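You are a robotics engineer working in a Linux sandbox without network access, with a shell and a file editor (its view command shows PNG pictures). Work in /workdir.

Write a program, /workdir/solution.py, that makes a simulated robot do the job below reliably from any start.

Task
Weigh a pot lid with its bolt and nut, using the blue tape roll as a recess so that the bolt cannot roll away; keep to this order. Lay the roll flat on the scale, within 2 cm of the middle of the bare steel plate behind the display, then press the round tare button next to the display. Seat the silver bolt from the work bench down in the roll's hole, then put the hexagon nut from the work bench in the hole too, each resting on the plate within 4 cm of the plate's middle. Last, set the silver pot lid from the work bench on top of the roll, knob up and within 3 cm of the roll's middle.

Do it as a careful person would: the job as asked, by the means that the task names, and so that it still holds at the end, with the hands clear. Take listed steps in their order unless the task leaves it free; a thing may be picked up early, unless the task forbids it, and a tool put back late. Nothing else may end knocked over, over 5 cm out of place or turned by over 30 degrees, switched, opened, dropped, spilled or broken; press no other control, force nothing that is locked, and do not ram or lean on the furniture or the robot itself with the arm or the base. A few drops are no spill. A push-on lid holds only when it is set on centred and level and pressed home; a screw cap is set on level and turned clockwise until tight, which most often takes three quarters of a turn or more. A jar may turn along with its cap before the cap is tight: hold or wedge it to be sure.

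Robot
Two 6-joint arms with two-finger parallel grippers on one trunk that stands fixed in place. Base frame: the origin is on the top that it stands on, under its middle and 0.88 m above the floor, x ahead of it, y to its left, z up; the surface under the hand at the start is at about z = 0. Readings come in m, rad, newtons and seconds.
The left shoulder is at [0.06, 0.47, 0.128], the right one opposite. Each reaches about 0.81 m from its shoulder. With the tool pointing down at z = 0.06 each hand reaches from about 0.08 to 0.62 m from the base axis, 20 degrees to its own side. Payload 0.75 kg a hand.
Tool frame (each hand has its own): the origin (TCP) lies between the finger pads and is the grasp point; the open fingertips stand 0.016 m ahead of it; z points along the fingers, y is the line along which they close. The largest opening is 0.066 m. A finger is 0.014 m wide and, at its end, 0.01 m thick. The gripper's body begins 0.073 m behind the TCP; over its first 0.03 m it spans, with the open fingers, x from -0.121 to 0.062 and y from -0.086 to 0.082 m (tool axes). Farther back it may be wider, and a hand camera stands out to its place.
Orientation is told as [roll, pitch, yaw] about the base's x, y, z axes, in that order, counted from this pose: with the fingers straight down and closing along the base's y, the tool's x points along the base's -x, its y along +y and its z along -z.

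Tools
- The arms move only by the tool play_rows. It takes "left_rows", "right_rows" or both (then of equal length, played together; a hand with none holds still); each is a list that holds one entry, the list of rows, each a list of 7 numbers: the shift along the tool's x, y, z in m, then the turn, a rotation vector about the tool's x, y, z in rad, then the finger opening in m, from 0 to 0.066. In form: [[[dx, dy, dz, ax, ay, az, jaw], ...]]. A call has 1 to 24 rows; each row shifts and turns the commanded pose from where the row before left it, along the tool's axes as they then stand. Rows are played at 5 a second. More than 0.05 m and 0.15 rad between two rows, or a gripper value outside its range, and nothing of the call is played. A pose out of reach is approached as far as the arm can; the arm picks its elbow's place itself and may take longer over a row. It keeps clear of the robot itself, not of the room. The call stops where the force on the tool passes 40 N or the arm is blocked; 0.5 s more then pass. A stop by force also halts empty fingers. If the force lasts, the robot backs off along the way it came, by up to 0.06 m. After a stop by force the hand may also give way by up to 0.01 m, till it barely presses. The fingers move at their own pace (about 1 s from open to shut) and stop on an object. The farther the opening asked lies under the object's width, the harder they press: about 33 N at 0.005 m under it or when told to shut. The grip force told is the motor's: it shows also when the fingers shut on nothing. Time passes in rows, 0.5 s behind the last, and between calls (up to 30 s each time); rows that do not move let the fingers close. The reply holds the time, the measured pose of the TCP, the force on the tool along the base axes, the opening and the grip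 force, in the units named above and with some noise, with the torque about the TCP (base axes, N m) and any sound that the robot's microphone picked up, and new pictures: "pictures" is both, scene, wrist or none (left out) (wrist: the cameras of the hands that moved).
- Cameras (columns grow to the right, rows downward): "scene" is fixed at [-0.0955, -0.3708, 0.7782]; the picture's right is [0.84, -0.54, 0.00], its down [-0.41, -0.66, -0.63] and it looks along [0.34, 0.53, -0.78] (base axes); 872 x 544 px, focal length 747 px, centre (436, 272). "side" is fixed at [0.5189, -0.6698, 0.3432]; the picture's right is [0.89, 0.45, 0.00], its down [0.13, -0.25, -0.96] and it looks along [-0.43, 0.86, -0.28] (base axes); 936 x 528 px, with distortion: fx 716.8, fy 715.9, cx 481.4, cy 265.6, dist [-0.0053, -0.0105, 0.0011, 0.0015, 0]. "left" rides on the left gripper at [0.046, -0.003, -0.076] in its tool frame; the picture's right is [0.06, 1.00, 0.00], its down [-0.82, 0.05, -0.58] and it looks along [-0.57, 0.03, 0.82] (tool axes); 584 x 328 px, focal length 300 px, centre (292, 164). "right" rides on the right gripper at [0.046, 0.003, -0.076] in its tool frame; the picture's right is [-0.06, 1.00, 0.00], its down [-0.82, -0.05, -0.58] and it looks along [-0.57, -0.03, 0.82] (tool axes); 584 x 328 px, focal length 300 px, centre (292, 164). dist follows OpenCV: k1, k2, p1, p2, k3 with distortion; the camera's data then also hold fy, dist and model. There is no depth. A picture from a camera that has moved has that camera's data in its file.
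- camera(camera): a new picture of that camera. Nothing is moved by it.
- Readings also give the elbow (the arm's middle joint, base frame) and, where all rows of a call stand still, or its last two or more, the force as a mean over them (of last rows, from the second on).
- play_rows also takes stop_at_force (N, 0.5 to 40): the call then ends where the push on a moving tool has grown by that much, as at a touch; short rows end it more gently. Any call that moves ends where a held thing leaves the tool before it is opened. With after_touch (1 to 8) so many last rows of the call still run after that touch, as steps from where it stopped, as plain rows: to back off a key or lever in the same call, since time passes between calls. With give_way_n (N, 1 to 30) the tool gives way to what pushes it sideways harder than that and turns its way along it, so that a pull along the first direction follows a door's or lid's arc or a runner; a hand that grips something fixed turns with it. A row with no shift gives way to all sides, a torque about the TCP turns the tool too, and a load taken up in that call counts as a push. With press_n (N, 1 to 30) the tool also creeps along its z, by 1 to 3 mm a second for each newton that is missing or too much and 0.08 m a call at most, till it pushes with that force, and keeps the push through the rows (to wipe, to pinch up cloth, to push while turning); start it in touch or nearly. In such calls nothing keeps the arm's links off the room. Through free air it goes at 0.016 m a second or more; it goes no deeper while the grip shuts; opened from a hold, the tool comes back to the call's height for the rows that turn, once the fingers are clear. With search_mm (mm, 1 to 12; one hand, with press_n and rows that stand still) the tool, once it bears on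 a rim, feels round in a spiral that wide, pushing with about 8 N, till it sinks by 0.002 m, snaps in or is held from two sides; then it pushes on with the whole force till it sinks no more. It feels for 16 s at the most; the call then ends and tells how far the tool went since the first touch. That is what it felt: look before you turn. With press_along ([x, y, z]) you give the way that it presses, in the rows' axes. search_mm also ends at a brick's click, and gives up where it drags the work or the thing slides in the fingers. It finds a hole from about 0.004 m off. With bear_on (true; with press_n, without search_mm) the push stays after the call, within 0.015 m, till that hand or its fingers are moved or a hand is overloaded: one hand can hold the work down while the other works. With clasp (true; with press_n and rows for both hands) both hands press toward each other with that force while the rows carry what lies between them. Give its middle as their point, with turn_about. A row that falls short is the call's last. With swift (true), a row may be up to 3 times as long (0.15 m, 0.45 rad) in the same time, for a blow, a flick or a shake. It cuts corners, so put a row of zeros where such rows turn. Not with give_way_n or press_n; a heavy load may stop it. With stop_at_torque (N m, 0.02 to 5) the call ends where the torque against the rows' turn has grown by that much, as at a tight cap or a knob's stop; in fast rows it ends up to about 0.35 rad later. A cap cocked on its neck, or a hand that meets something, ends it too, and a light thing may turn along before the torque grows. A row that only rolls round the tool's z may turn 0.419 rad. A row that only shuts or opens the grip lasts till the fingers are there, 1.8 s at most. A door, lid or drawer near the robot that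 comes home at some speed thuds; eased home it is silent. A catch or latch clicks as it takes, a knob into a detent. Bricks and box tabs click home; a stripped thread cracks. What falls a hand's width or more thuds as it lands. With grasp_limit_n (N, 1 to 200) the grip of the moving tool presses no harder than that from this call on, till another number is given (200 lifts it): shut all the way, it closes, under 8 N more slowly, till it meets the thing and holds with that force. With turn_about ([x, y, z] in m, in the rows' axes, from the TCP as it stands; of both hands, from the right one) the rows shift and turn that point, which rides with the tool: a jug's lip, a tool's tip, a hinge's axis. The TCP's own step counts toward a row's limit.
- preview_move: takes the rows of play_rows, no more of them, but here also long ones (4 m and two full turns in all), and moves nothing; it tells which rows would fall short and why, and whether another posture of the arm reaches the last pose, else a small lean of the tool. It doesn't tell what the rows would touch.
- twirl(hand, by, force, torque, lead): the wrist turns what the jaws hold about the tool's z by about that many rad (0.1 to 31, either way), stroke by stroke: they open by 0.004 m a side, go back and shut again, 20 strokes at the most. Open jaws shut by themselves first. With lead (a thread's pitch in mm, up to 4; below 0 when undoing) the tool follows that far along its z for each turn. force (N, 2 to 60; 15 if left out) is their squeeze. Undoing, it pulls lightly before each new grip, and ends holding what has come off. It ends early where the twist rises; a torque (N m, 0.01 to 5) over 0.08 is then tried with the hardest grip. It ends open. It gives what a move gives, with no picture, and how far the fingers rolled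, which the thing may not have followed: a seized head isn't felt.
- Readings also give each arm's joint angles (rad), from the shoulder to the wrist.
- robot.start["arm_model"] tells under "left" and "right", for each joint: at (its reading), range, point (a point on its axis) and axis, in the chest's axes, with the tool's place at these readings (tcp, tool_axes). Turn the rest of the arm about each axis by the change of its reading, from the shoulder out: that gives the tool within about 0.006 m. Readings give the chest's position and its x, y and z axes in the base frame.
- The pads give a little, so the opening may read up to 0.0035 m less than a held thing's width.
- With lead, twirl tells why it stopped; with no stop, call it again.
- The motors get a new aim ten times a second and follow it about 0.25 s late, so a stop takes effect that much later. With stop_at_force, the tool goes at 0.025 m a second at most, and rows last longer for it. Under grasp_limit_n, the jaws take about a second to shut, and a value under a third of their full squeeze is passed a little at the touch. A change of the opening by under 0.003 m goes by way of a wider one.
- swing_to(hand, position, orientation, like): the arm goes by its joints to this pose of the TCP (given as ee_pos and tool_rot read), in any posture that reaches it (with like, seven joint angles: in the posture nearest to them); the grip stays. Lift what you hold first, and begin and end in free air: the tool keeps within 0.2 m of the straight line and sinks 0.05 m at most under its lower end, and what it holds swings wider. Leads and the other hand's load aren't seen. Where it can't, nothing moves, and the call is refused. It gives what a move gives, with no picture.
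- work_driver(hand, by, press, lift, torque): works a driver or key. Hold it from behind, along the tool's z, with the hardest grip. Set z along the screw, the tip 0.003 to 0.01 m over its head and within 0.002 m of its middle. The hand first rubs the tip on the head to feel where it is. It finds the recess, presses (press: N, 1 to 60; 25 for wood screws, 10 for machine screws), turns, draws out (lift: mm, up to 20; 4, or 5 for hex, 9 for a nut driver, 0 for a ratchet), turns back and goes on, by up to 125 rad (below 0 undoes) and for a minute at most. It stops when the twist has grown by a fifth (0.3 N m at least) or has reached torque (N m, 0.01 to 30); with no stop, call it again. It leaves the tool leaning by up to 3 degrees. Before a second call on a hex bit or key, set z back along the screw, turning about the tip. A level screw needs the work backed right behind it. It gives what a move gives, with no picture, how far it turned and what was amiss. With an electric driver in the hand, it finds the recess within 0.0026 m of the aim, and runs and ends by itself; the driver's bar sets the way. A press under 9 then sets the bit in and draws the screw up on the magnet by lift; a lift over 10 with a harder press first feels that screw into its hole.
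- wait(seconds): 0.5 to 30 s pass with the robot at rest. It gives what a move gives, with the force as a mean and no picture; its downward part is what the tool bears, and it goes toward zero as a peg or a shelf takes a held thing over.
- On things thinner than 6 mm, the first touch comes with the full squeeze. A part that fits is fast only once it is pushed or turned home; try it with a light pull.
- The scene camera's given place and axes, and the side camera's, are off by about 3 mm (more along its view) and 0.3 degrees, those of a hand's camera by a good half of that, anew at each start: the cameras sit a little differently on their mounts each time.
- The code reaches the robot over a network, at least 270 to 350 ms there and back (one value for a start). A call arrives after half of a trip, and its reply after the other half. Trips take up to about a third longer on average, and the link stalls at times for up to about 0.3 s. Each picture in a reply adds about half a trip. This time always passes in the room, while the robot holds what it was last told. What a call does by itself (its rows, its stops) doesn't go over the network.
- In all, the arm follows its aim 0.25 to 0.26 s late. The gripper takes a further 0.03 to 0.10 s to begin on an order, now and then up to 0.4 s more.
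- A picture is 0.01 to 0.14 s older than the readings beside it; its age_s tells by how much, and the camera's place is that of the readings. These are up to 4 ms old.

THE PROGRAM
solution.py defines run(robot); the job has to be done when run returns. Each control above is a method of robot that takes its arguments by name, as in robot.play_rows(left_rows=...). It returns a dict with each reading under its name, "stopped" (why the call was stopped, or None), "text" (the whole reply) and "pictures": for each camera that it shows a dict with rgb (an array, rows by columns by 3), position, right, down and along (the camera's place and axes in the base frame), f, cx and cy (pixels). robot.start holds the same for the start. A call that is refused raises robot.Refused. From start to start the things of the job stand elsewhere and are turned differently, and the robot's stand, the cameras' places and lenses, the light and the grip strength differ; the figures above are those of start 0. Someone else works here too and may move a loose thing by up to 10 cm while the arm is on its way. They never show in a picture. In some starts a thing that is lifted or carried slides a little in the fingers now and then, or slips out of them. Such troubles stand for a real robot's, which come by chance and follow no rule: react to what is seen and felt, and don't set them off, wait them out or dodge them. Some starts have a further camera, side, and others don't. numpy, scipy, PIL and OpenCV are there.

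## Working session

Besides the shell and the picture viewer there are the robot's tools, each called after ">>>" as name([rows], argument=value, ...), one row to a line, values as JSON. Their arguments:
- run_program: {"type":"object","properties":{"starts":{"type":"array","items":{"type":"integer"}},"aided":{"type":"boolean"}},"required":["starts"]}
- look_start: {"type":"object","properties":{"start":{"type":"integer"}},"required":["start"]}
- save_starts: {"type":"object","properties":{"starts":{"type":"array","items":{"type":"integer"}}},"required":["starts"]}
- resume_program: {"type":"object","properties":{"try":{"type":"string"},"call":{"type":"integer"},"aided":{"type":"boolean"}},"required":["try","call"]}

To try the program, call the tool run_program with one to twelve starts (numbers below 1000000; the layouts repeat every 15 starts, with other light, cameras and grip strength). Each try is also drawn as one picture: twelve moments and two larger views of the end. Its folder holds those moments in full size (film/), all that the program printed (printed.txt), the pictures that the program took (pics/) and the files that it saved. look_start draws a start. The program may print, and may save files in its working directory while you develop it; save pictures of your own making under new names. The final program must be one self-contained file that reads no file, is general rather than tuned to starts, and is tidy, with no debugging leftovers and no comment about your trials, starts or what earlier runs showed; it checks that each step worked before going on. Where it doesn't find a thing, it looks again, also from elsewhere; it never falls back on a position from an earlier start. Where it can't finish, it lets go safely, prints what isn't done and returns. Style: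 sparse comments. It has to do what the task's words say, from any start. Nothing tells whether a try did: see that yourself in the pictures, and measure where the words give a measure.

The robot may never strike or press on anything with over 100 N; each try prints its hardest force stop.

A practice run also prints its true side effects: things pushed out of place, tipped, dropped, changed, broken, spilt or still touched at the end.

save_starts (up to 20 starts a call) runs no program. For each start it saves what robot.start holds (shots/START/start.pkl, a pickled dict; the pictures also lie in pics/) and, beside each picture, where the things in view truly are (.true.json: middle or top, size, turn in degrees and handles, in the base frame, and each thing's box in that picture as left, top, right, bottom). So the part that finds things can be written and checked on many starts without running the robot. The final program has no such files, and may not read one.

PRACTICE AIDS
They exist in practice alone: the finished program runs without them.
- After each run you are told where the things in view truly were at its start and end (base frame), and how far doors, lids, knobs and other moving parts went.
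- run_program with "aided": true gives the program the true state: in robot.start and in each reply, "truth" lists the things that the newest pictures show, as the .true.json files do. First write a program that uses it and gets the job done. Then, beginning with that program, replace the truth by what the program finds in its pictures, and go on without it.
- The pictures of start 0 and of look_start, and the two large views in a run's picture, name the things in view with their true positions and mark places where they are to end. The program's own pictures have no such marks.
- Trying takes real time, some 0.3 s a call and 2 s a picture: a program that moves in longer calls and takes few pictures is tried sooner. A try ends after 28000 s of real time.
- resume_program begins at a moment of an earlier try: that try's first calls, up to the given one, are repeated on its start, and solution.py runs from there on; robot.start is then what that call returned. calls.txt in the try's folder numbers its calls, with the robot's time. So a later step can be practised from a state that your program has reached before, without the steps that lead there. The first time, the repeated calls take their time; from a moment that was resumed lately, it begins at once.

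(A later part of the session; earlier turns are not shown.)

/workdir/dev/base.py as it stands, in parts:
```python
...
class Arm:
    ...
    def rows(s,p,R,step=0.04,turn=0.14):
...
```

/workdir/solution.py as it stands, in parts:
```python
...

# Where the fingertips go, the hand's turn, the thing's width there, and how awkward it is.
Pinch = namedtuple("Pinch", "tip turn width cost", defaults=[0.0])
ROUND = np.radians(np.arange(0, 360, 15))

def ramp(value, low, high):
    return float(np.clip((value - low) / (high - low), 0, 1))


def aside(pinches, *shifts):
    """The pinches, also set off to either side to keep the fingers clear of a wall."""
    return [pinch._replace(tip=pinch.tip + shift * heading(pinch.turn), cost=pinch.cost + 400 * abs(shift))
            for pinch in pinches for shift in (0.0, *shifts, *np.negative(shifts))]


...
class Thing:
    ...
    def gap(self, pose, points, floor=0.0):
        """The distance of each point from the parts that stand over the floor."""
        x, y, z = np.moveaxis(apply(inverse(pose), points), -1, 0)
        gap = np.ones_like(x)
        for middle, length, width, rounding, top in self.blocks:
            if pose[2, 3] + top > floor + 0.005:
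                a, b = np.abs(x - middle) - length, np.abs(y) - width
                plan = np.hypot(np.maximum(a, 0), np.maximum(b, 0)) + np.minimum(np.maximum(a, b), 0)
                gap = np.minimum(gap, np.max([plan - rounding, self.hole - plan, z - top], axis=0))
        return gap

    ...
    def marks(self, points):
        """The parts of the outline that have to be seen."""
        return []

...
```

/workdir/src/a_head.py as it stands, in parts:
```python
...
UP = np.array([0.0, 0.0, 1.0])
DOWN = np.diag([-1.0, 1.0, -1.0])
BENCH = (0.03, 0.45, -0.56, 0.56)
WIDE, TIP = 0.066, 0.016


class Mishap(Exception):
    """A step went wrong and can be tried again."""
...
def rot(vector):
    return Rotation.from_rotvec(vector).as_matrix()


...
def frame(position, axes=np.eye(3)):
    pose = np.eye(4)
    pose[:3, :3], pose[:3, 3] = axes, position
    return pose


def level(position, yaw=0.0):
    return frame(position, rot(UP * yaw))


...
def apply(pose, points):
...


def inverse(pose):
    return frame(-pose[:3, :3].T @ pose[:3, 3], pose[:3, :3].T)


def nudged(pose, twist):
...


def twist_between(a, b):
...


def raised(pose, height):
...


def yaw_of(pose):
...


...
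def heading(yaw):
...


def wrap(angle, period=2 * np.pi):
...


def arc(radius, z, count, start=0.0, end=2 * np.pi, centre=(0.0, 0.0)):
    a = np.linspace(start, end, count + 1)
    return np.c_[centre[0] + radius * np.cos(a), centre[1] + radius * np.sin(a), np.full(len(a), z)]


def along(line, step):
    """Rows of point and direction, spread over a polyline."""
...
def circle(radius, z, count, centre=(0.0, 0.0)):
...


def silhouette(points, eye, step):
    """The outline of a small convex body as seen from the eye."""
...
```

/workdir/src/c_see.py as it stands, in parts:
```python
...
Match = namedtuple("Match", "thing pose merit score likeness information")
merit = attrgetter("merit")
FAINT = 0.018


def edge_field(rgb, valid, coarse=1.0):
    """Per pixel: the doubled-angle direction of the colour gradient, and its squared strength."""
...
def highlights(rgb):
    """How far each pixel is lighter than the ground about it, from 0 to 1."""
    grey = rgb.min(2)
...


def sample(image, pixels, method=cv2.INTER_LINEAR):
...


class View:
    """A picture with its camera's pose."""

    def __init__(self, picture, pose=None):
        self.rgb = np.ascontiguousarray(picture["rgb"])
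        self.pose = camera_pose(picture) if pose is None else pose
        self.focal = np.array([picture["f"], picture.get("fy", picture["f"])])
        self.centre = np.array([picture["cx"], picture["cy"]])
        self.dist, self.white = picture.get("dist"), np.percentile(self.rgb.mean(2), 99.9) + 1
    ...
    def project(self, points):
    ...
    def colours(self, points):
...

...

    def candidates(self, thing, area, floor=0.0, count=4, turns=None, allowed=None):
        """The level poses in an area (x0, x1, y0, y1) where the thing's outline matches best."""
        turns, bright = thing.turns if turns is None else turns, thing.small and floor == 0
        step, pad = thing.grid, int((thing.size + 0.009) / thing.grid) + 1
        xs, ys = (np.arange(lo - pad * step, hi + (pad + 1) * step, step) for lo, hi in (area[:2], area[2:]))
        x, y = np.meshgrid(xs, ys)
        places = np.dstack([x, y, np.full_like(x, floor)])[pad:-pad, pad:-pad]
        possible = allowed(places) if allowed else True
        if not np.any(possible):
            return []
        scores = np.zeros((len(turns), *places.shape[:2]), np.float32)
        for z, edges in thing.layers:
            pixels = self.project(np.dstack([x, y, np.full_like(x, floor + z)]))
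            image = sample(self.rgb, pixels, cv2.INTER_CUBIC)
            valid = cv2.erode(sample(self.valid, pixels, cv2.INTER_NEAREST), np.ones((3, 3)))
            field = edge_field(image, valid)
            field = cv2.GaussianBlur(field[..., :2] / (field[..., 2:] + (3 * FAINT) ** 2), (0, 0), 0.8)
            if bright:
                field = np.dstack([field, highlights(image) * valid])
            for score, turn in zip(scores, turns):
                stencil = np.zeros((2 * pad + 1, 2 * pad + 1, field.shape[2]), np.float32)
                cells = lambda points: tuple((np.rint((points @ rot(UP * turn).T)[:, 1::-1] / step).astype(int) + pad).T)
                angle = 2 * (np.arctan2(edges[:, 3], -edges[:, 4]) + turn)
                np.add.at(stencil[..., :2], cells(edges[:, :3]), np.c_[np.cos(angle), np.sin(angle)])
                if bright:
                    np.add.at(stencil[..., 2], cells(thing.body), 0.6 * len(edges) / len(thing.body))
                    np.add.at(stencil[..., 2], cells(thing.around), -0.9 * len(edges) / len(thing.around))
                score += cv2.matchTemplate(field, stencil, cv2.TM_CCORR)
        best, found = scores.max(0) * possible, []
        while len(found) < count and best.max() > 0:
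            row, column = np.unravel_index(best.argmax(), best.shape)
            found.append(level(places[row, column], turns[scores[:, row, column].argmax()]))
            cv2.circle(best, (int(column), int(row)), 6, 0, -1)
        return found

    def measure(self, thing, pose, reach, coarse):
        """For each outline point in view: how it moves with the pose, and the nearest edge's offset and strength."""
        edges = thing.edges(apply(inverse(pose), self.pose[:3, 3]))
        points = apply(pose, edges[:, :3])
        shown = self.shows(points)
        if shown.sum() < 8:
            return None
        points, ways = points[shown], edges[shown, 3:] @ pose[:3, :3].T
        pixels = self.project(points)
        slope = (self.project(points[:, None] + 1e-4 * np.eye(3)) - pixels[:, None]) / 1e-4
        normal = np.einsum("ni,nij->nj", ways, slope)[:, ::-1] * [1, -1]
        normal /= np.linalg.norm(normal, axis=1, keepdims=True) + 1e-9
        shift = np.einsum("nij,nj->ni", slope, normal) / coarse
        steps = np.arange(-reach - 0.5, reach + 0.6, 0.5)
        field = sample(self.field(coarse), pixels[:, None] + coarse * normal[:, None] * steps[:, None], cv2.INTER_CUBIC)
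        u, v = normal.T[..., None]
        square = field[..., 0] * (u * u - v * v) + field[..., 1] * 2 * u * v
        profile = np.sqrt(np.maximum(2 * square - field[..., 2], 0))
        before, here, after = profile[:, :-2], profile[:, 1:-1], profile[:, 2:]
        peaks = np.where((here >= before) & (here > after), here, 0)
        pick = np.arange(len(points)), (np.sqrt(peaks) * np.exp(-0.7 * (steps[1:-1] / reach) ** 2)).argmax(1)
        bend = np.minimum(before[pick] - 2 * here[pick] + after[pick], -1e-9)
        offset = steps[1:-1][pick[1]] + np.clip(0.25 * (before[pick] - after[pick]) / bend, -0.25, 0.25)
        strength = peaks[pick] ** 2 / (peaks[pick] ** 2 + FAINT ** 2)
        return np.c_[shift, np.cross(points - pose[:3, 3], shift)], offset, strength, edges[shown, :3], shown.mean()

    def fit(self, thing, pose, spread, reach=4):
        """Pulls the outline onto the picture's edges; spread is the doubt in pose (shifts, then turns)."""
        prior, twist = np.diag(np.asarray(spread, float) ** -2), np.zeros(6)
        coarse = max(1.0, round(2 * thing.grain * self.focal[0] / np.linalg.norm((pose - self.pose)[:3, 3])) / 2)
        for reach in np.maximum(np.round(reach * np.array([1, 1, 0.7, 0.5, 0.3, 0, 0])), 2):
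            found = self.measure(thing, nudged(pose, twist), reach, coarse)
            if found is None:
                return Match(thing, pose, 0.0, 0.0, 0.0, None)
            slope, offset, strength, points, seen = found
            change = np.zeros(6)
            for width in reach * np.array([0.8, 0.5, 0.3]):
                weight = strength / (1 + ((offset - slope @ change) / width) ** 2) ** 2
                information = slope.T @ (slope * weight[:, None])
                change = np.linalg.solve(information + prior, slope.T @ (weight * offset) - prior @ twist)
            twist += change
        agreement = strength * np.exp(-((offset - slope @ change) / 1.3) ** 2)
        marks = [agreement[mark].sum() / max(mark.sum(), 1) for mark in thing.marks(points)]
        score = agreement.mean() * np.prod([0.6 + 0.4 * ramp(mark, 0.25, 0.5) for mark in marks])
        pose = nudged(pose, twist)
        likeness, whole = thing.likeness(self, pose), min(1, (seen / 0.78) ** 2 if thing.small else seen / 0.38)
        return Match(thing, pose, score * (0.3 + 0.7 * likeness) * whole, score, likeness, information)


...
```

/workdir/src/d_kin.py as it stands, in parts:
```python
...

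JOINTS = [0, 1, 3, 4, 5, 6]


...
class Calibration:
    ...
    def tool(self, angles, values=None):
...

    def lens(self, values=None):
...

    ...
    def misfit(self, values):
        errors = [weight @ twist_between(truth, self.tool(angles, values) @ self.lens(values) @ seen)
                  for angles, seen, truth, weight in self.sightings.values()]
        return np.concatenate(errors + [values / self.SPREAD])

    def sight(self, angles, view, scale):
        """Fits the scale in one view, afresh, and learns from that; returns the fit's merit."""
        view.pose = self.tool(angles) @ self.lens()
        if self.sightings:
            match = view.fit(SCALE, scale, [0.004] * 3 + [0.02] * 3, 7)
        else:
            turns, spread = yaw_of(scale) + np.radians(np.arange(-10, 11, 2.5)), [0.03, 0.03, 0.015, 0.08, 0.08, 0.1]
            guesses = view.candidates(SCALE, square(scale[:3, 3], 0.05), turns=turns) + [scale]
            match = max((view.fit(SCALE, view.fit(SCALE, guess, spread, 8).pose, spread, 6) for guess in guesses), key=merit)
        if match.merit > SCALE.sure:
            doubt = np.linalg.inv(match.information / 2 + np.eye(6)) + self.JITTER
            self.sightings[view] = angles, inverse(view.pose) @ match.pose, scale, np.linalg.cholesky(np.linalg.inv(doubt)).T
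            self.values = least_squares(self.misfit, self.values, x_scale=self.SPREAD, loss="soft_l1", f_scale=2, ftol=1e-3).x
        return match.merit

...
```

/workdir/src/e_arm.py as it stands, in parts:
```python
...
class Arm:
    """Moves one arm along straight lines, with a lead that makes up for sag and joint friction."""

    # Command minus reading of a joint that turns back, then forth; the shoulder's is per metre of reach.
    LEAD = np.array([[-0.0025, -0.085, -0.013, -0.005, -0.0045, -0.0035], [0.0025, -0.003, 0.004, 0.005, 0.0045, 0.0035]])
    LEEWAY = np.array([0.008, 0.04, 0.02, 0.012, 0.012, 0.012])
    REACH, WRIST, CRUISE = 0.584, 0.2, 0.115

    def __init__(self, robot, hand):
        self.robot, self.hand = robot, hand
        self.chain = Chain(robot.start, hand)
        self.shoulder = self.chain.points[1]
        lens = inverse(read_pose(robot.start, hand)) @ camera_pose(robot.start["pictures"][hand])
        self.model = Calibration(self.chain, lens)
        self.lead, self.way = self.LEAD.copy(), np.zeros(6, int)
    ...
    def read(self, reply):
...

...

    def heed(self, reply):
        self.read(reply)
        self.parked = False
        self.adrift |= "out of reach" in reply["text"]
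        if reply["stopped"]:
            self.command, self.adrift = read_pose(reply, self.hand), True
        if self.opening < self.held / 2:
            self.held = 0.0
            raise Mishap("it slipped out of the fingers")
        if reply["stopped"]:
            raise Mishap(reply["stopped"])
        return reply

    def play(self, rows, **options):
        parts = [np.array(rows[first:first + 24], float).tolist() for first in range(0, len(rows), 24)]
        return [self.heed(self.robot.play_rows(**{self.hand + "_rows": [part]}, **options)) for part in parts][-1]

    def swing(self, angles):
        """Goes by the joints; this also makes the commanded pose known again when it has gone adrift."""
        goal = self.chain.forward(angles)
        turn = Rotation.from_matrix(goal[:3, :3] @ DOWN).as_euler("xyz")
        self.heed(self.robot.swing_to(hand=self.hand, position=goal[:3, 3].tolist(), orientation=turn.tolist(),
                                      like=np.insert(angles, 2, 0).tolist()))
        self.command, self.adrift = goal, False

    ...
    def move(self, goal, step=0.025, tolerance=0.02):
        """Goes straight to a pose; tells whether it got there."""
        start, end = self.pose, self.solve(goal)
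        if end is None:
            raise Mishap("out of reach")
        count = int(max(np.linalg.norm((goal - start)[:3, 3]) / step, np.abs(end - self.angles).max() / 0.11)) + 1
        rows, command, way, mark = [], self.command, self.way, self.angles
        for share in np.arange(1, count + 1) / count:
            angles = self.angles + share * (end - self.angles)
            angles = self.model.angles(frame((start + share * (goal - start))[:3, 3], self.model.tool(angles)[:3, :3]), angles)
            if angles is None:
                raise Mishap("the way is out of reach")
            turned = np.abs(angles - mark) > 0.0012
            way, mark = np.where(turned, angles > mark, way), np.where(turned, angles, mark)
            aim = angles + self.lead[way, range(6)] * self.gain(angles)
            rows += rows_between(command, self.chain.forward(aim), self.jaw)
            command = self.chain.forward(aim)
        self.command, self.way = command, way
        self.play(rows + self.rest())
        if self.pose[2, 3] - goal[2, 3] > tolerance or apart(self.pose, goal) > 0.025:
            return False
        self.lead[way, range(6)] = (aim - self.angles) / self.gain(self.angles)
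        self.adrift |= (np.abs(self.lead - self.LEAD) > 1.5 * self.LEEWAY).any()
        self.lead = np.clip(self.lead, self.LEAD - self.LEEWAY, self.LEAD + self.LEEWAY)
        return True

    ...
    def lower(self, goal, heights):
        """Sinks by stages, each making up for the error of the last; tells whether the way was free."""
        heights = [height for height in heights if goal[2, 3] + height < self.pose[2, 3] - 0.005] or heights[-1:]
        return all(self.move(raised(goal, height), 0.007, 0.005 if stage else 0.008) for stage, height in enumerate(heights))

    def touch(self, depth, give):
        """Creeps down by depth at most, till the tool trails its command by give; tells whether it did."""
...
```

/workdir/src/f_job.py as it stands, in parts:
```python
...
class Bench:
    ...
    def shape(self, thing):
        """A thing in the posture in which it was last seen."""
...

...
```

View /tmp/a.png

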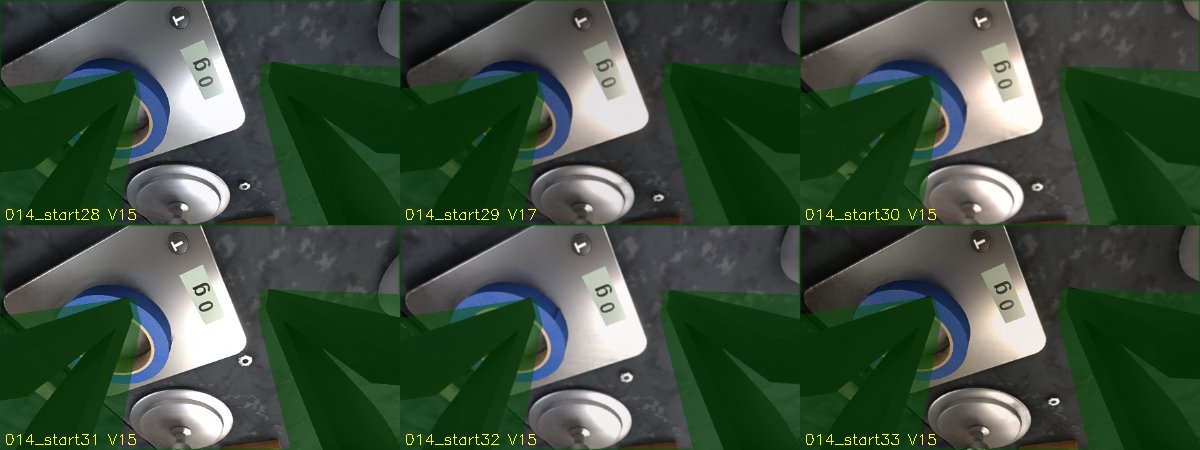

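```bash
cd /workdir && cp -r src /tmp/src_bak4 && cat > src/b_things.py <<'E'


# ---------------------------------------------------------------- the things

# Where the fingertips go, the hand's turn, the thing's width there, and how awkward it is.
Pinch = namedtuple("Pinch", "tip turn width cost", defaults=[0.0])
ROUND = np.radians(np.arange(0, 360, 15))


def aside(pinches, *shifts):
    """The pinches, also set off to either side to keep the fingers clear of a wall."""
    return [pinch._replace(tip=pinch.tip + shift * heading(pinch.turn), cost=pinch.cost + 400 * abs(shift))
            for pinch in pinches for shift in (0.0, *shifts, *np.negative(shifts))]


def silver(colours):
    if not len(colours):
        return 0.0
    return 1 - ramp(np.median((colours.max(1) + 10) / (colours.min(1) + 10)), 1.35, 1.7)


class Thing:
    """The model of a thing in one posture.

    outline: edges to fit; layers: level edges to search for, on a grid and at these turns;
    body, around: where its colour is judged; sure: the merit that a match needs; distance: to look from;
    blocks: its solid parts (x, half length, half width, rounding, top); berth: its middle's least gap to others;
    slack: the fingers' play on each side; alike: turns that make no difference; odd: an unusual posture.
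    """

    small = odd = propped = False
    turns, alike, topple = [0.0], ROUND, np.eye(4)
    grain, hole, berth = 0.0, -1.0, -0.04
    jitters = [level(point) for point in [0, *arc(0.004, 0, 6)[:-1]]]

    def gap(self, pose, points, floor=0.0):
        """The distance of each point from the parts that stand over the floor."""
        x, y, z = np.moveaxis(apply(inverse(pose), points), -1, 0)
        gap = np.ones_like(x)
        for middle, length, width, rounding, top in self.blocks:
            if pose[2, 3] + top > floor + 0.005:
                a, b = np.abs(x - middle) - length, np.abs(y) - width
                plan = np.hypot(np.maximum(a, 0), np.maximum(b, 0)) + np.minimum(np.maximum(a, b), 0)
                gap = np.minimum(gap, np.max([plan - rounding, self.hole - plan, z - top], axis=0))
        return gap

    def edges(self, eye):
        return self.outline

    def variants(self, pose):
        """The poses that look much alike."""
        return [pose]

    def marks(self, points):
        """The parts of the outline that have to be seen."""
        return []

    def likeness(self, view, pose):
        body, around = view.colours(apply(pose, self.body)), view.colours(apply(pose, self.around))
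        return self.judge(body, around, pose[2, 3]) if min(len(body), len(around)) >= 4 else 0.0

    def judge(self, body, around, floor):
        grey = around.mean(1)
        ground = np.median(grey)
        unrest = np.percentile(np.abs(grey - ground), 65) + 0.06 * ground + 1
        contrast = ramp((np.percentile(body.mean(1), 40) - ground) / unrest, 0.5, 5)
        # Only on the dark bench must a steel part be lighter than its ground.
        return silver(body) * (0.7 + 0.3 * contrast if floor > 0.012 else contrast)


class Scale(Thing):
    name, height, size = "scale", 0.018, 0.14
    grid, turns, distance, sure = 0.0025, np.radians(np.arange(0, 360, 4)), 0.33, 0.5
    plate = np.array([0.018, 0.0, height])
    button = np.array([-0.0857, -0.055, 0.021])
    display = np.array([-0.0857, 0.0, height])
    corners = [arc(0.02, 0.017, 6, k * np.pi / 2, (k + 1) * np.pi / 2, (x * 0.0895, y * 0.0645))
               for k, (x, y) in enumerate([(1, 1), (-1, 1), (-1, -1), (1, -1)])]
    window = display + [[x * 0.012, y * 0.03, 0] for x, y in [(1, 1), (-1, 1), (-1, -1), (1, -1), (1, 1)]]
    outline = np.vstack([along(np.vstack(corners + [corners[0][:1]]), 0.007), along(window, 0.003),
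                         circle(0.009, 0.019, 16, button[:2])])
    layers = [(height, outline)]
    blocks = [(0, 0.09, 0.065, 0.02, height)]

    def variants(self, pose):
        return [pose, pose @ level(0, np.pi)]

    def likeness(self, view, pose):
        return 1.0


class Roll(Thing):
    name, height, size = "roll", 0.025, 0.06
    grid, distance, sure, slack = 0.0015, 0.23, 0.55, 0.01
    outer, core, hole = 0.056, 0.0412, 0.0378
    top = np.vstack([circle(outer, height, 64), circle(core, height, 48), circle(hole, height, 32)])
    layers = [(height, top[:112])]
    body, around = arc(0.049, height, 48), arc(0.0395, height, 48)
    blocks = [(0, 0, 0, outer, height)]
    pinches = [Pinch(0.047 * heading(turn) + 0.005 * UP, turn + np.pi / 2, 0.0175) for turn in ROUND]

    def edges(self, eye):
        foot = circle(self.outer, 0.0, 48)
        return np.vstack([self.top, foot[foot[:, :2] @ eye[:2] > 2 * self.outer ** 2]])

    def judge(self, body, around, floor):
        blue, core = (np.log((colours[:, 2] + 5) / (colours[:, 0] + 5)) for colours in (body, around))
        return ramp(np.percentile(blue, 60) - np.percentile(core, 40), 0.1, 0.5)


class Lid(Thing):
    name, height, size = "lid", 0.062, 0.092
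    grid, distance, sure, slack = 0.002, 0.26, 0.5, 0.014
    radius, knob, hollow = 0.0875, 0.019, 0.016
    layers = [(0.0035, circle(radius, 0.0035, 80)), (0.0145, circle(0.0695, 0.0145, 48)),
              (0.056, circle(knob, 0.056, 24))]
    outline = np.vstack([edges for _, edges in layers] + [circle(0.015, 0.0605, 16)])
    body = np.vstack([arc(0.079, 0.006, 40), arc(0.05, 0.018, 40)])
    blocks = [(0, 0, 0, radius, 0.012), (0, 0, 0, 0.072, 0.03), (0, 0, 0, knob, height)]
    pinches = [Pinch(0.04 * UP, turn, 0.038) for turn in ROUND[:12]]

    def likeness(self, view, pose):
        return silver(view.colours(apply(pose, self.body)))


class Nut(Thing):
    name, height, size, small = "nut", 0.008, 0.012, True
    grid, distance, sure, slack, berth = 0.0007, 0.2, 0.58, 0.008, 0.003
    turns, alike = np.radians(np.arange(0, 60, 10)), ROUND[::4]
    jitters = [level(point) for point in [0, *arc(0.0025, 0, 6)[:-1]]]
    outline = np.vstack([along(arc(0.0098, 0.0073, 6), 0.0019), circle(0.0042, height, 14)])
    layers = [(height, outline)]
    body, around = arc(0.0066, height, 18), np.vstack([arc(0.014, 0.005, 18), arc(0.018, 0.005, 18)])
    blocks, hull = [(0, 0, 0, 0.0095, height)], arc(0.0095, 0.004, 6)
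    pinches = aside([Pinch(0.002 * UP, turn, 0.016, 8 * abs(wrap(turn, np.pi / 3))) for turn in ROUND[:12]], 0.0035)


class NutOnEdge(Nut):
    height, odd = 0.016, True
    turns, alike = np.radians(np.arange(0, 180, 12)), [0.0, np.pi]
    hull = np.vstack([arc(0.0093, y, 6)[:, [0, 2, 1]] for y in (-0.0038, 0.0038)]) + 0.008 * UP
    crest = along(hull[[1, 2, 9, 8, 1]], 0.0015)
    layers = [(height, crest), (0.01, silhouette(hull, UP, 0.0015))]
    body = np.array(list(product([-0.003, 0, 0.003], [-0.002, 0, 0.002], [height])))
    pinches = aside([Pinch(0.004 * UP, 0.0, 0.008)], 0.0035)

    def edges(self, eye):
        return np.vstack([silhouette(self.hull, eye, 0.0015), self.crest])


class Bolt(Thing):
    """It lies along x with its head behind; at a steeper pitch, one end is propped up."""

    name, height, size, small = "bolt", 0.017, 0.034, True
    grid, distance, sure, slack, berth, grain = 0.001, 0.2, 0.48, 0.01, -0.002, 0.0013
    turns, alike = np.radians(np.arange(0, 360, 9)), [0.0, np.pi]
    jitters = [level([x, y, 0], turn) for x, y, turn in product((-0.002, 0.002), (-0.002, 0, 0.002), (-0.05, 0.05))]
    head = np.vstack([arc(0.0096, x, 6)[:, [2, 0, 1]] for x in (-0.028, -0.022)])
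    shank = np.vstack([arc(0.0037, x, 16)[:, [2, 0, 1]] for x in (-0.022, 0.028)])
    neck = along([[-0.0215, -0.003, 0.0042], [-0.0215, 0.003, 0.0042]], 0.002)
    flanks = np.array([[x, side * y, 0.001] for x in np.linspace(0.019, 0.03, 5)
                       for y in np.linspace(0.0065, 0.011, 4) for side in (-1, 1)])
    back = np.array(list(product(np.linspace(-0.016, 0.024, 15), np.linspace(-0.003, 0.003, 5), [0.002])))
    blocks = [(0, 0.024, 0, 0.005, 0.013), (-0.025, 0.003, 0.009, 0.001, height)]

    def __init__(self, pitch=0.066):
        self.odd = self.propped = abs(pitch) > 0.1
        rise, run = 0.028 * np.sin(pitch), np.cos(pitch)
        self.axis = frame(UP * max(0.005 * run + rise, 0.0085 * run - rise), rot([0, pitch, 0]))
        self.body = apply(self.axis, np.linspace(-0.026, 0.026, 27)[:, None] * [1, 0, 0])
        ends = np.vstack([arc(0.014, 0, 10, -np.pi / 2, np.pi / 2, (0.022, 0)),
                          arc(0.016, 0, 10, np.pi / 2, 1.5 * np.pi, (-0.024, 0))])
        self.around = np.vstack([apply(self.axis, ends)] + [self.body[::3] + [0, y, 0] for y in (0.012, -0.012)])
        self.hull = apply(self.axis, np.vstack([self.head, self.shank[::4]]))
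        self.pinches = [Pinch(apply(self.axis, [x, 0, 0]) - 0.005 * UP, 0.0, 0.0095, 100 * abs(x + 0.003))
                        for x in (-0.003, -0.011, 0.007, 0.016)]
        if not self.propped:
            self.pinches += aside([Pinch(0.002 * UP, np.pi / 2, 0.057, 1.0)], 0.003, 0.006)
        edges = self.edges(UP * 10)
        parts = np.array_split(edges[edges[:, 2].argsort()], 3 if self.propped else 1)
        self.layers = [(part[:, 2].mean() + 0.001, part) for part in parts]

    def edges(self, eye):
        eye = apply(inverse(self.axis), eye)
        head, shank = silhouette(self.head, eye, 0.0016), silhouette(self.shank, eye, 0.0024)
        joined = (head[:, 0] > -0.025) & (np.abs(head[:, 1]) < 0.006) & (np.abs(head[:, 3]) < 0.7)
        edges = np.vstack([head[~joined], shank[shank[:, 0] > -0.018], self.neck])
        return np.c_[apply(self.axis, edges[:, :3]), edges[:, 3:] @ self.axis[:3, :3].T]

    def variants(self, pose):
        return [pose] if self.propped else [pose, pose @ level([0.004, 0, 0], np.pi)]

    def marks(self, points):
        return [apply(inverse(self.axis), points)[:, 0] < -0.0205]

    def likeness(self, view, pose):
        axis = pose @ self.axis
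        head, tip = (view.unrest(apply(axis, self.flanks * [end, 1, 1])) for end in (-1, 1))
        wrong_way = 0.0 if self.propped else ramp(tip / head, 1.1, 1.5)
        gleam = np.percentile(np.r_[0, view.colours(apply(axis, self.back)).mean(1)], 90) / view.white
        return super().likeness(view, pose) * ramp(gleam, 0.15, 0.6) * (1 - 0.3 * wrong_way)


class BoltOnHead(Thing):
    name, height, size, small, odd = "bolt", 0.057, 0.012, True, True
    grid, distance, sure, slack, berth = 0.001, 0.2, 0.48, 0.01, 0.005
    turns, jitters, topple = Nut.turns, Nut.jitters, frame(0.005 * UP, rot([0, 0.55, 0]))
    head = np.vstack([arc(0.0096, z, 6) for z in (0.001, 0.006)])
    shank = np.vstack([arc(0.0046, z, 16) for z in (0.006, height)])
    tip = circle(0.0042, height, 14)
    layers = [(0.005, along(arc(0.0096, 0.005, 6), 0.0019)), (height, tip)]
    body, around = arc(0.007, 0.006, 18), Nut.around
    blocks, hull = [(0, 0, 0, 0.0096, height)], head
    pinches = [Pinch(0.036 * UP, turn, 0.0095) for turn in ROUND[:12]]

    def edges(self, eye):
        shank = silhouette(self.shank, eye, 0.003)
        return np.vstack([silhouette(self.head, eye, 0.0016), shank[shank[:, 2] > 0.01], self.tip])

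    def marks(self, points):
        return [points[:, 2] < 0.008, points[:, 2] > 0.054]


SCALE, ROLL, LID, NUT, BOLT = Scale(), Roll(), Lid(), Nut(), Bolt()
# The postures in which each thing may come to lie.
SHAPES = {"scale": [SCALE], "roll": [ROLL], "lid": [LID], "nut": [NUT, NutOnEdge()],
          "bolt": [BOLT, *(Bolt(pitch) for pitch in np.radians([-60, -46, -33, -21, 23, 35])), BoltOnHead()]}
E
python3 - <<'E'
def sub(p, pairs):
    s=open(p).read()
    for a,b in pairs:
        assert s.count(a)==1,(p,a,s.count(a))
        s=s.replace(a,b)
    open(p,'w').write(s)
sub('/workdir/src/a_head.py',[
('''BENCH = (0.03, 0.45, -0.56, 0.56)
WIDE, TIP = 0.066, 0.016
''','''BENCH = (0.03, 0.45, -0.56, 0.56)  # the working area: x from and to, y from and to
WIDE, TIP = 0.066, 0.016  # the largest opening, and how far the fingertips stand ahead of the TCP
'''),
('''def arc(radius''','''def ramp(value, low, high):
    return float(np.clip((value - low) / (high - low), 0, 1))


def arc(radius'''),
('''def inverse(pose):''','''def apply_each(poses, points):
    return np.einsum("nij,mj->nmi", poses[:, :3, :3], points) + poses[:, None, :3, 3]


def inverse(pose):'''),
])
sub('/workdir/src/c_see.py',[
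('''merit = attrgetter("merit")
FAINT = 0.018
''','''merit = attrgetter("merit")
FAINT = 0.018  # the relative gradient at which an edge counts half
'''),
('''    def candidates(self, thing, area, floor=0.0, count=4, turns=None, allowed=None):
        """The level poses in an area (x0, x1, y0, y1) where the thing's outline matches best."""
''','''    def cues(self, points, bright):
        """The edges, and the highlights if asked for, on a level grid of points."""
        pixels = self.project(points)
        image = sample(self.rgb, pixels, cv2.INTER_CUBIC)
        valid = cv2.erode(sample(self.valid, pixels, cv2.INTER_NEAREST), np.ones((3, 3)))
        field = edge_field(image, valid)
        field = cv2.GaussianBlur(field[..., :2] / (field[..., 2:] + (3 * FAINT) ** 2), (0, 0), 0.8)
        return np.dstack([field, highlights(image) * valid]) if bright else field

    def candidates(self, thing, area, floor=0.0, count=4, turns=None, allowed=None):
        """The level poses in an area where the thing's outline matches best."""
'''),
('''            pixels = self.project(np.dstack([x, y, np.full_like(x, floor + z)]))
            image = sample(self.rgb, pixels, cv2.INTER_CUBIC)
            valid = cv2.erode(sample(self.valid, pixels, cv2.INTER_NEAREST), np.ones((3, 3)))
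            field = edge_field(image, valid)
            field = cv2.GaussianBlur(field[..., :2] / (field[..., 2:] + (3 * FAINT) ** 2), (0, 0), 0.8)
            if bright:
                field = np.dstack([field, highlights(image) * valid])
            for score, turn in zip(scores, turns):
                stencil = np.zeros((2 * pad + 1, 2 * pad + 1, field.shape[2]), np.float32)
                cells = lambda points: tuple((np.rint((points @ rot(UP * turn).T)[:, 1::-1] / step).astype(int) + pad).T)
                angle = 2 * (np.arctan2(edges[:, 3], -edges[:, 4]) + turn)
                np.add.at(stencil[..., :2], cells(edges[:, :3]), np.c_[np.cos(angle), np.sin(angle)])
                if bright:
                    np.add.at(stencil[..., 2], cells(thing.body), 0.6 * len(edges) / len(thing.body))
                    np.add.at(stencil[..., 2], cells(thing.around), -0.9 * len(edges) / len(thing.around))
                score += cv2.matchTemplate(field, stencil, cv2.TM_CCORR)
''','''            field = self.cues(np.dstack([x, y, np.full_like(x, floor + z)]), bright)
            for score, turn in zip(scores, turns):
                score += cv2.matchTemplate(field, stencil(thing, edges, turn, pad, bright), cv2.TM_CCORR)
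'''),
('''class View:''','''def stencil(thing, edges, turn, pad, bright):
    """The cues that a thing gives on its grid, at one turn."""
    def cells(points):
        return tuple((np.rint((points @ rot(UP * turn).T)[:, 1::-1] / thing.grid).astype(int) + pad).T)

    cues = np.zeros((2 * pad + 1, 2 * pad + 1, 3 if bright else 2), np.float32)
    angle = 2 * (np.arctan2(edges[:, 3], -edges[:, 4]) + turn)
    np.add.at(cues[..., :2], cells(edges[:, :3]), np.c_[np.cos(angle), np.sin(angle)])
    if bright:
        np.add.at(cues[..., 2], cells(thing.body), 0.6 * len(edges) / len(thing.body))
        np.add.at(cues[..., 2], cells(thing.around), -0.9 * len(edges) / len(thing.around))
    return cues


class View:'''),
('''        field = sample(self.field(coarse), pixels[:, None] + coarse * normal[:, None] * steps[:, None], cv2.INTER_CUBIC)
        u, v = normal.T[..., None]
        square = field[..., 0] * (u * u - v * v) + field[..., 1] * 2 * u * v
        profile = np.sqrt(np.maximum(2 * square - field[..., 2], 0))
''','''        probes = pixels[:, None] + coarse * normal[:, None] * steps[:, None]
        field = sample(self.field(coarse), probes, cv2.INTER_CUBIC)
        u, v = normal.T[..., None]
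        aligned = field[..., 0] * (u * u - v * v) + field[..., 1] * 2 * u * v
        profile = np.sqrt(np.maximum(2 * aligned - field[..., 2], 0))
'''),
('''        for reach in np.maximum(np.round(reach * np.array([1, 1, 0.7, 0.5, 0.3, 0, 0])), 2):
            found = self.measure(thing, nudged(pose, twist), reach, coarse)''','''        for span in np.maximum(np.round(reach * np.array([1, 1, 0.7, 0.5, 0.3, 0, 0])), 2):
            found = self.measure(thing, nudged(pose, twist), span, coarse)'''),
("for width in reach * np.array([0.8, 0.5, 0.3]):","for width in span * np.array([0.8, 0.5, 0.3]):"),
])
sub('/workdir/src/d_kin.py',[
('''            turns, spread = yaw_of(scale) + np.radians(np.arange(-10, 11, 2.5)), [0.03, 0.03, 0.015, 0.08, 0.08, 0.1]
            guesses = view.candidates(SCALE, square(scale[:3, 3], 0.05), turns=turns) + [scale]
            match = max((view.fit(SCALE, view.fit(SCALE, guess, spread, 8).pose, spread, 6) for guess in guesses), key=merit)
''','''            turns, spread = yaw_of(scale) + np.radians(np.arange(-10, 11, 2.5)), [0.03, 0.03, 0.015, 0.08, 0.08, 0.1]
            guesses = view.candidates(SCALE, square(scale[:3, 3], 0.05), turns=turns) + [scale]
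            rough = [view.fit(SCALE, guess, spread, 8).pose for guess in guesses]
            match = max((view.fit(SCALE, pose, spread, 6) for pose in rough), key=merit)
'''),
('''            self.sightings[view] = angles, inverse(view.pose) @ match.pose, scale, np.linalg.cholesky(np.linalg.inv(doubt)).T
            self.values = least_squares(self.misfit, self.values, x_scale=self.SPREAD, loss="soft_l1", f_scale=2, ftol=1e-3).x
''','''            weight = np.linalg.cholesky(np.linalg.inv(doubt)).T
            self.sightings[view] = angles, inverse(view.pose) @ match.pose, scale, weight
            self.values = least_squares(self.misfit, self.values, x_scale=self.SPREAD,
                                        loss="soft_l1", f_scale=2, ftol=1e-3).x
'''),
('''        errors = [weight @ twist_between(truth, self.tool(angles, values) @ self.lens(values) @ seen)
                  for angles, seen, truth, weight in self.sightings.values()]''','''        errors = [weight @ twist_between(scale, self.tool(angles, values) @ self.lens(values) @ seen)
                  for angles, seen, scale, weight in self.sightings.values()]'''),
("JOINTS = [0, 1, 3, 4, 5, 6]\n","JOINTS = [0, 1, 3, 4, 5, 6]  # of the seven readings, the joints that move\n"),
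])
sub('/workdir/src/e_arm.py',[
('''    LEAD = np.array([[-0.0025, -0.085, -0.013, -0.005, -0.0045, -0.0035], [0.0025, -0.003, 0.004, 0.005, 0.0045, 0.0035]])
''','''    LEAD = np.array([[-0.0025, -0.085, -0.013, -0.005, -0.0045, -0.0035],
                     [0.0025, -0.003, 0.004, 0.005, 0.0045, 0.0035]])
'''),
('''    def heed(self, reply):
        self.read(reply)
''','''    def order(self, control, **arguments):
        """Calls a control and takes in its reply."""
        try:
            reply = control(**arguments)
        except self.robot.Refused as refusal:
            self.adrift = True
            raise Mishap(f"the move was refused ({refusal})") from None
        self.read(reply)
'''),
('''        parts = [np.array(rows[first:first + 24], float).tolist() for first in range(0, len(rows), 24)]
        return [self.heed(self.robot.play_rows(**{self.hand + "_rows": [part]}, **options)) for part in parts][-1]
''','''        for first in range(0, len(rows), 24):
            part = np.array(rows[first:first + 24], float).tolist()
            reply = self.order(self.robot.play_rows, **{self.hand + "_rows": [part]}, **options)
        return reply
'''),
('''        self.heed(self.robot.swing_to(hand=self.hand, position=goal[:3, 3].tolist(), orientation=turn.tolist(),
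                                      like=np.insert(angles, 2, 0).tolist()))
''','''        self.order(self.robot.swing_to, hand=self.hand, position=goal[:3, 3].tolist(), orientation=turn.tolist(),
                   like=np.insert(angles, 2, 0).tolist())
'''),
('''            angles = self.angles + share * (end - self.angles)
            angles = self.model.angles(frame((start + share * (goal - start))[:3, 3], self.model.tool(angles)[:3, :3]), angles)
''','''            near = self.angles + share * (end - self.angles)
            pose = frame((start + share * (goal - start))[:3, 3], self.model.tool(near)[:3, :3])
            angles = self.model.angles(pose, near)
'''),
('''        return all(self.move(raised(goal, height), 0.007, 0.005 if stage else 0.008) for stage, height in enumerate(heights))
''','''        return all(self.move(raised(goal, height), 0.007, 0.005 if stage else 0.008)
                   for stage, height in enumerate(heights))
'''),
])
E
awk 'length>120{print FILENAME":"FNR": "length}' src/[a-e]*.py
```

```text
(no output)
```

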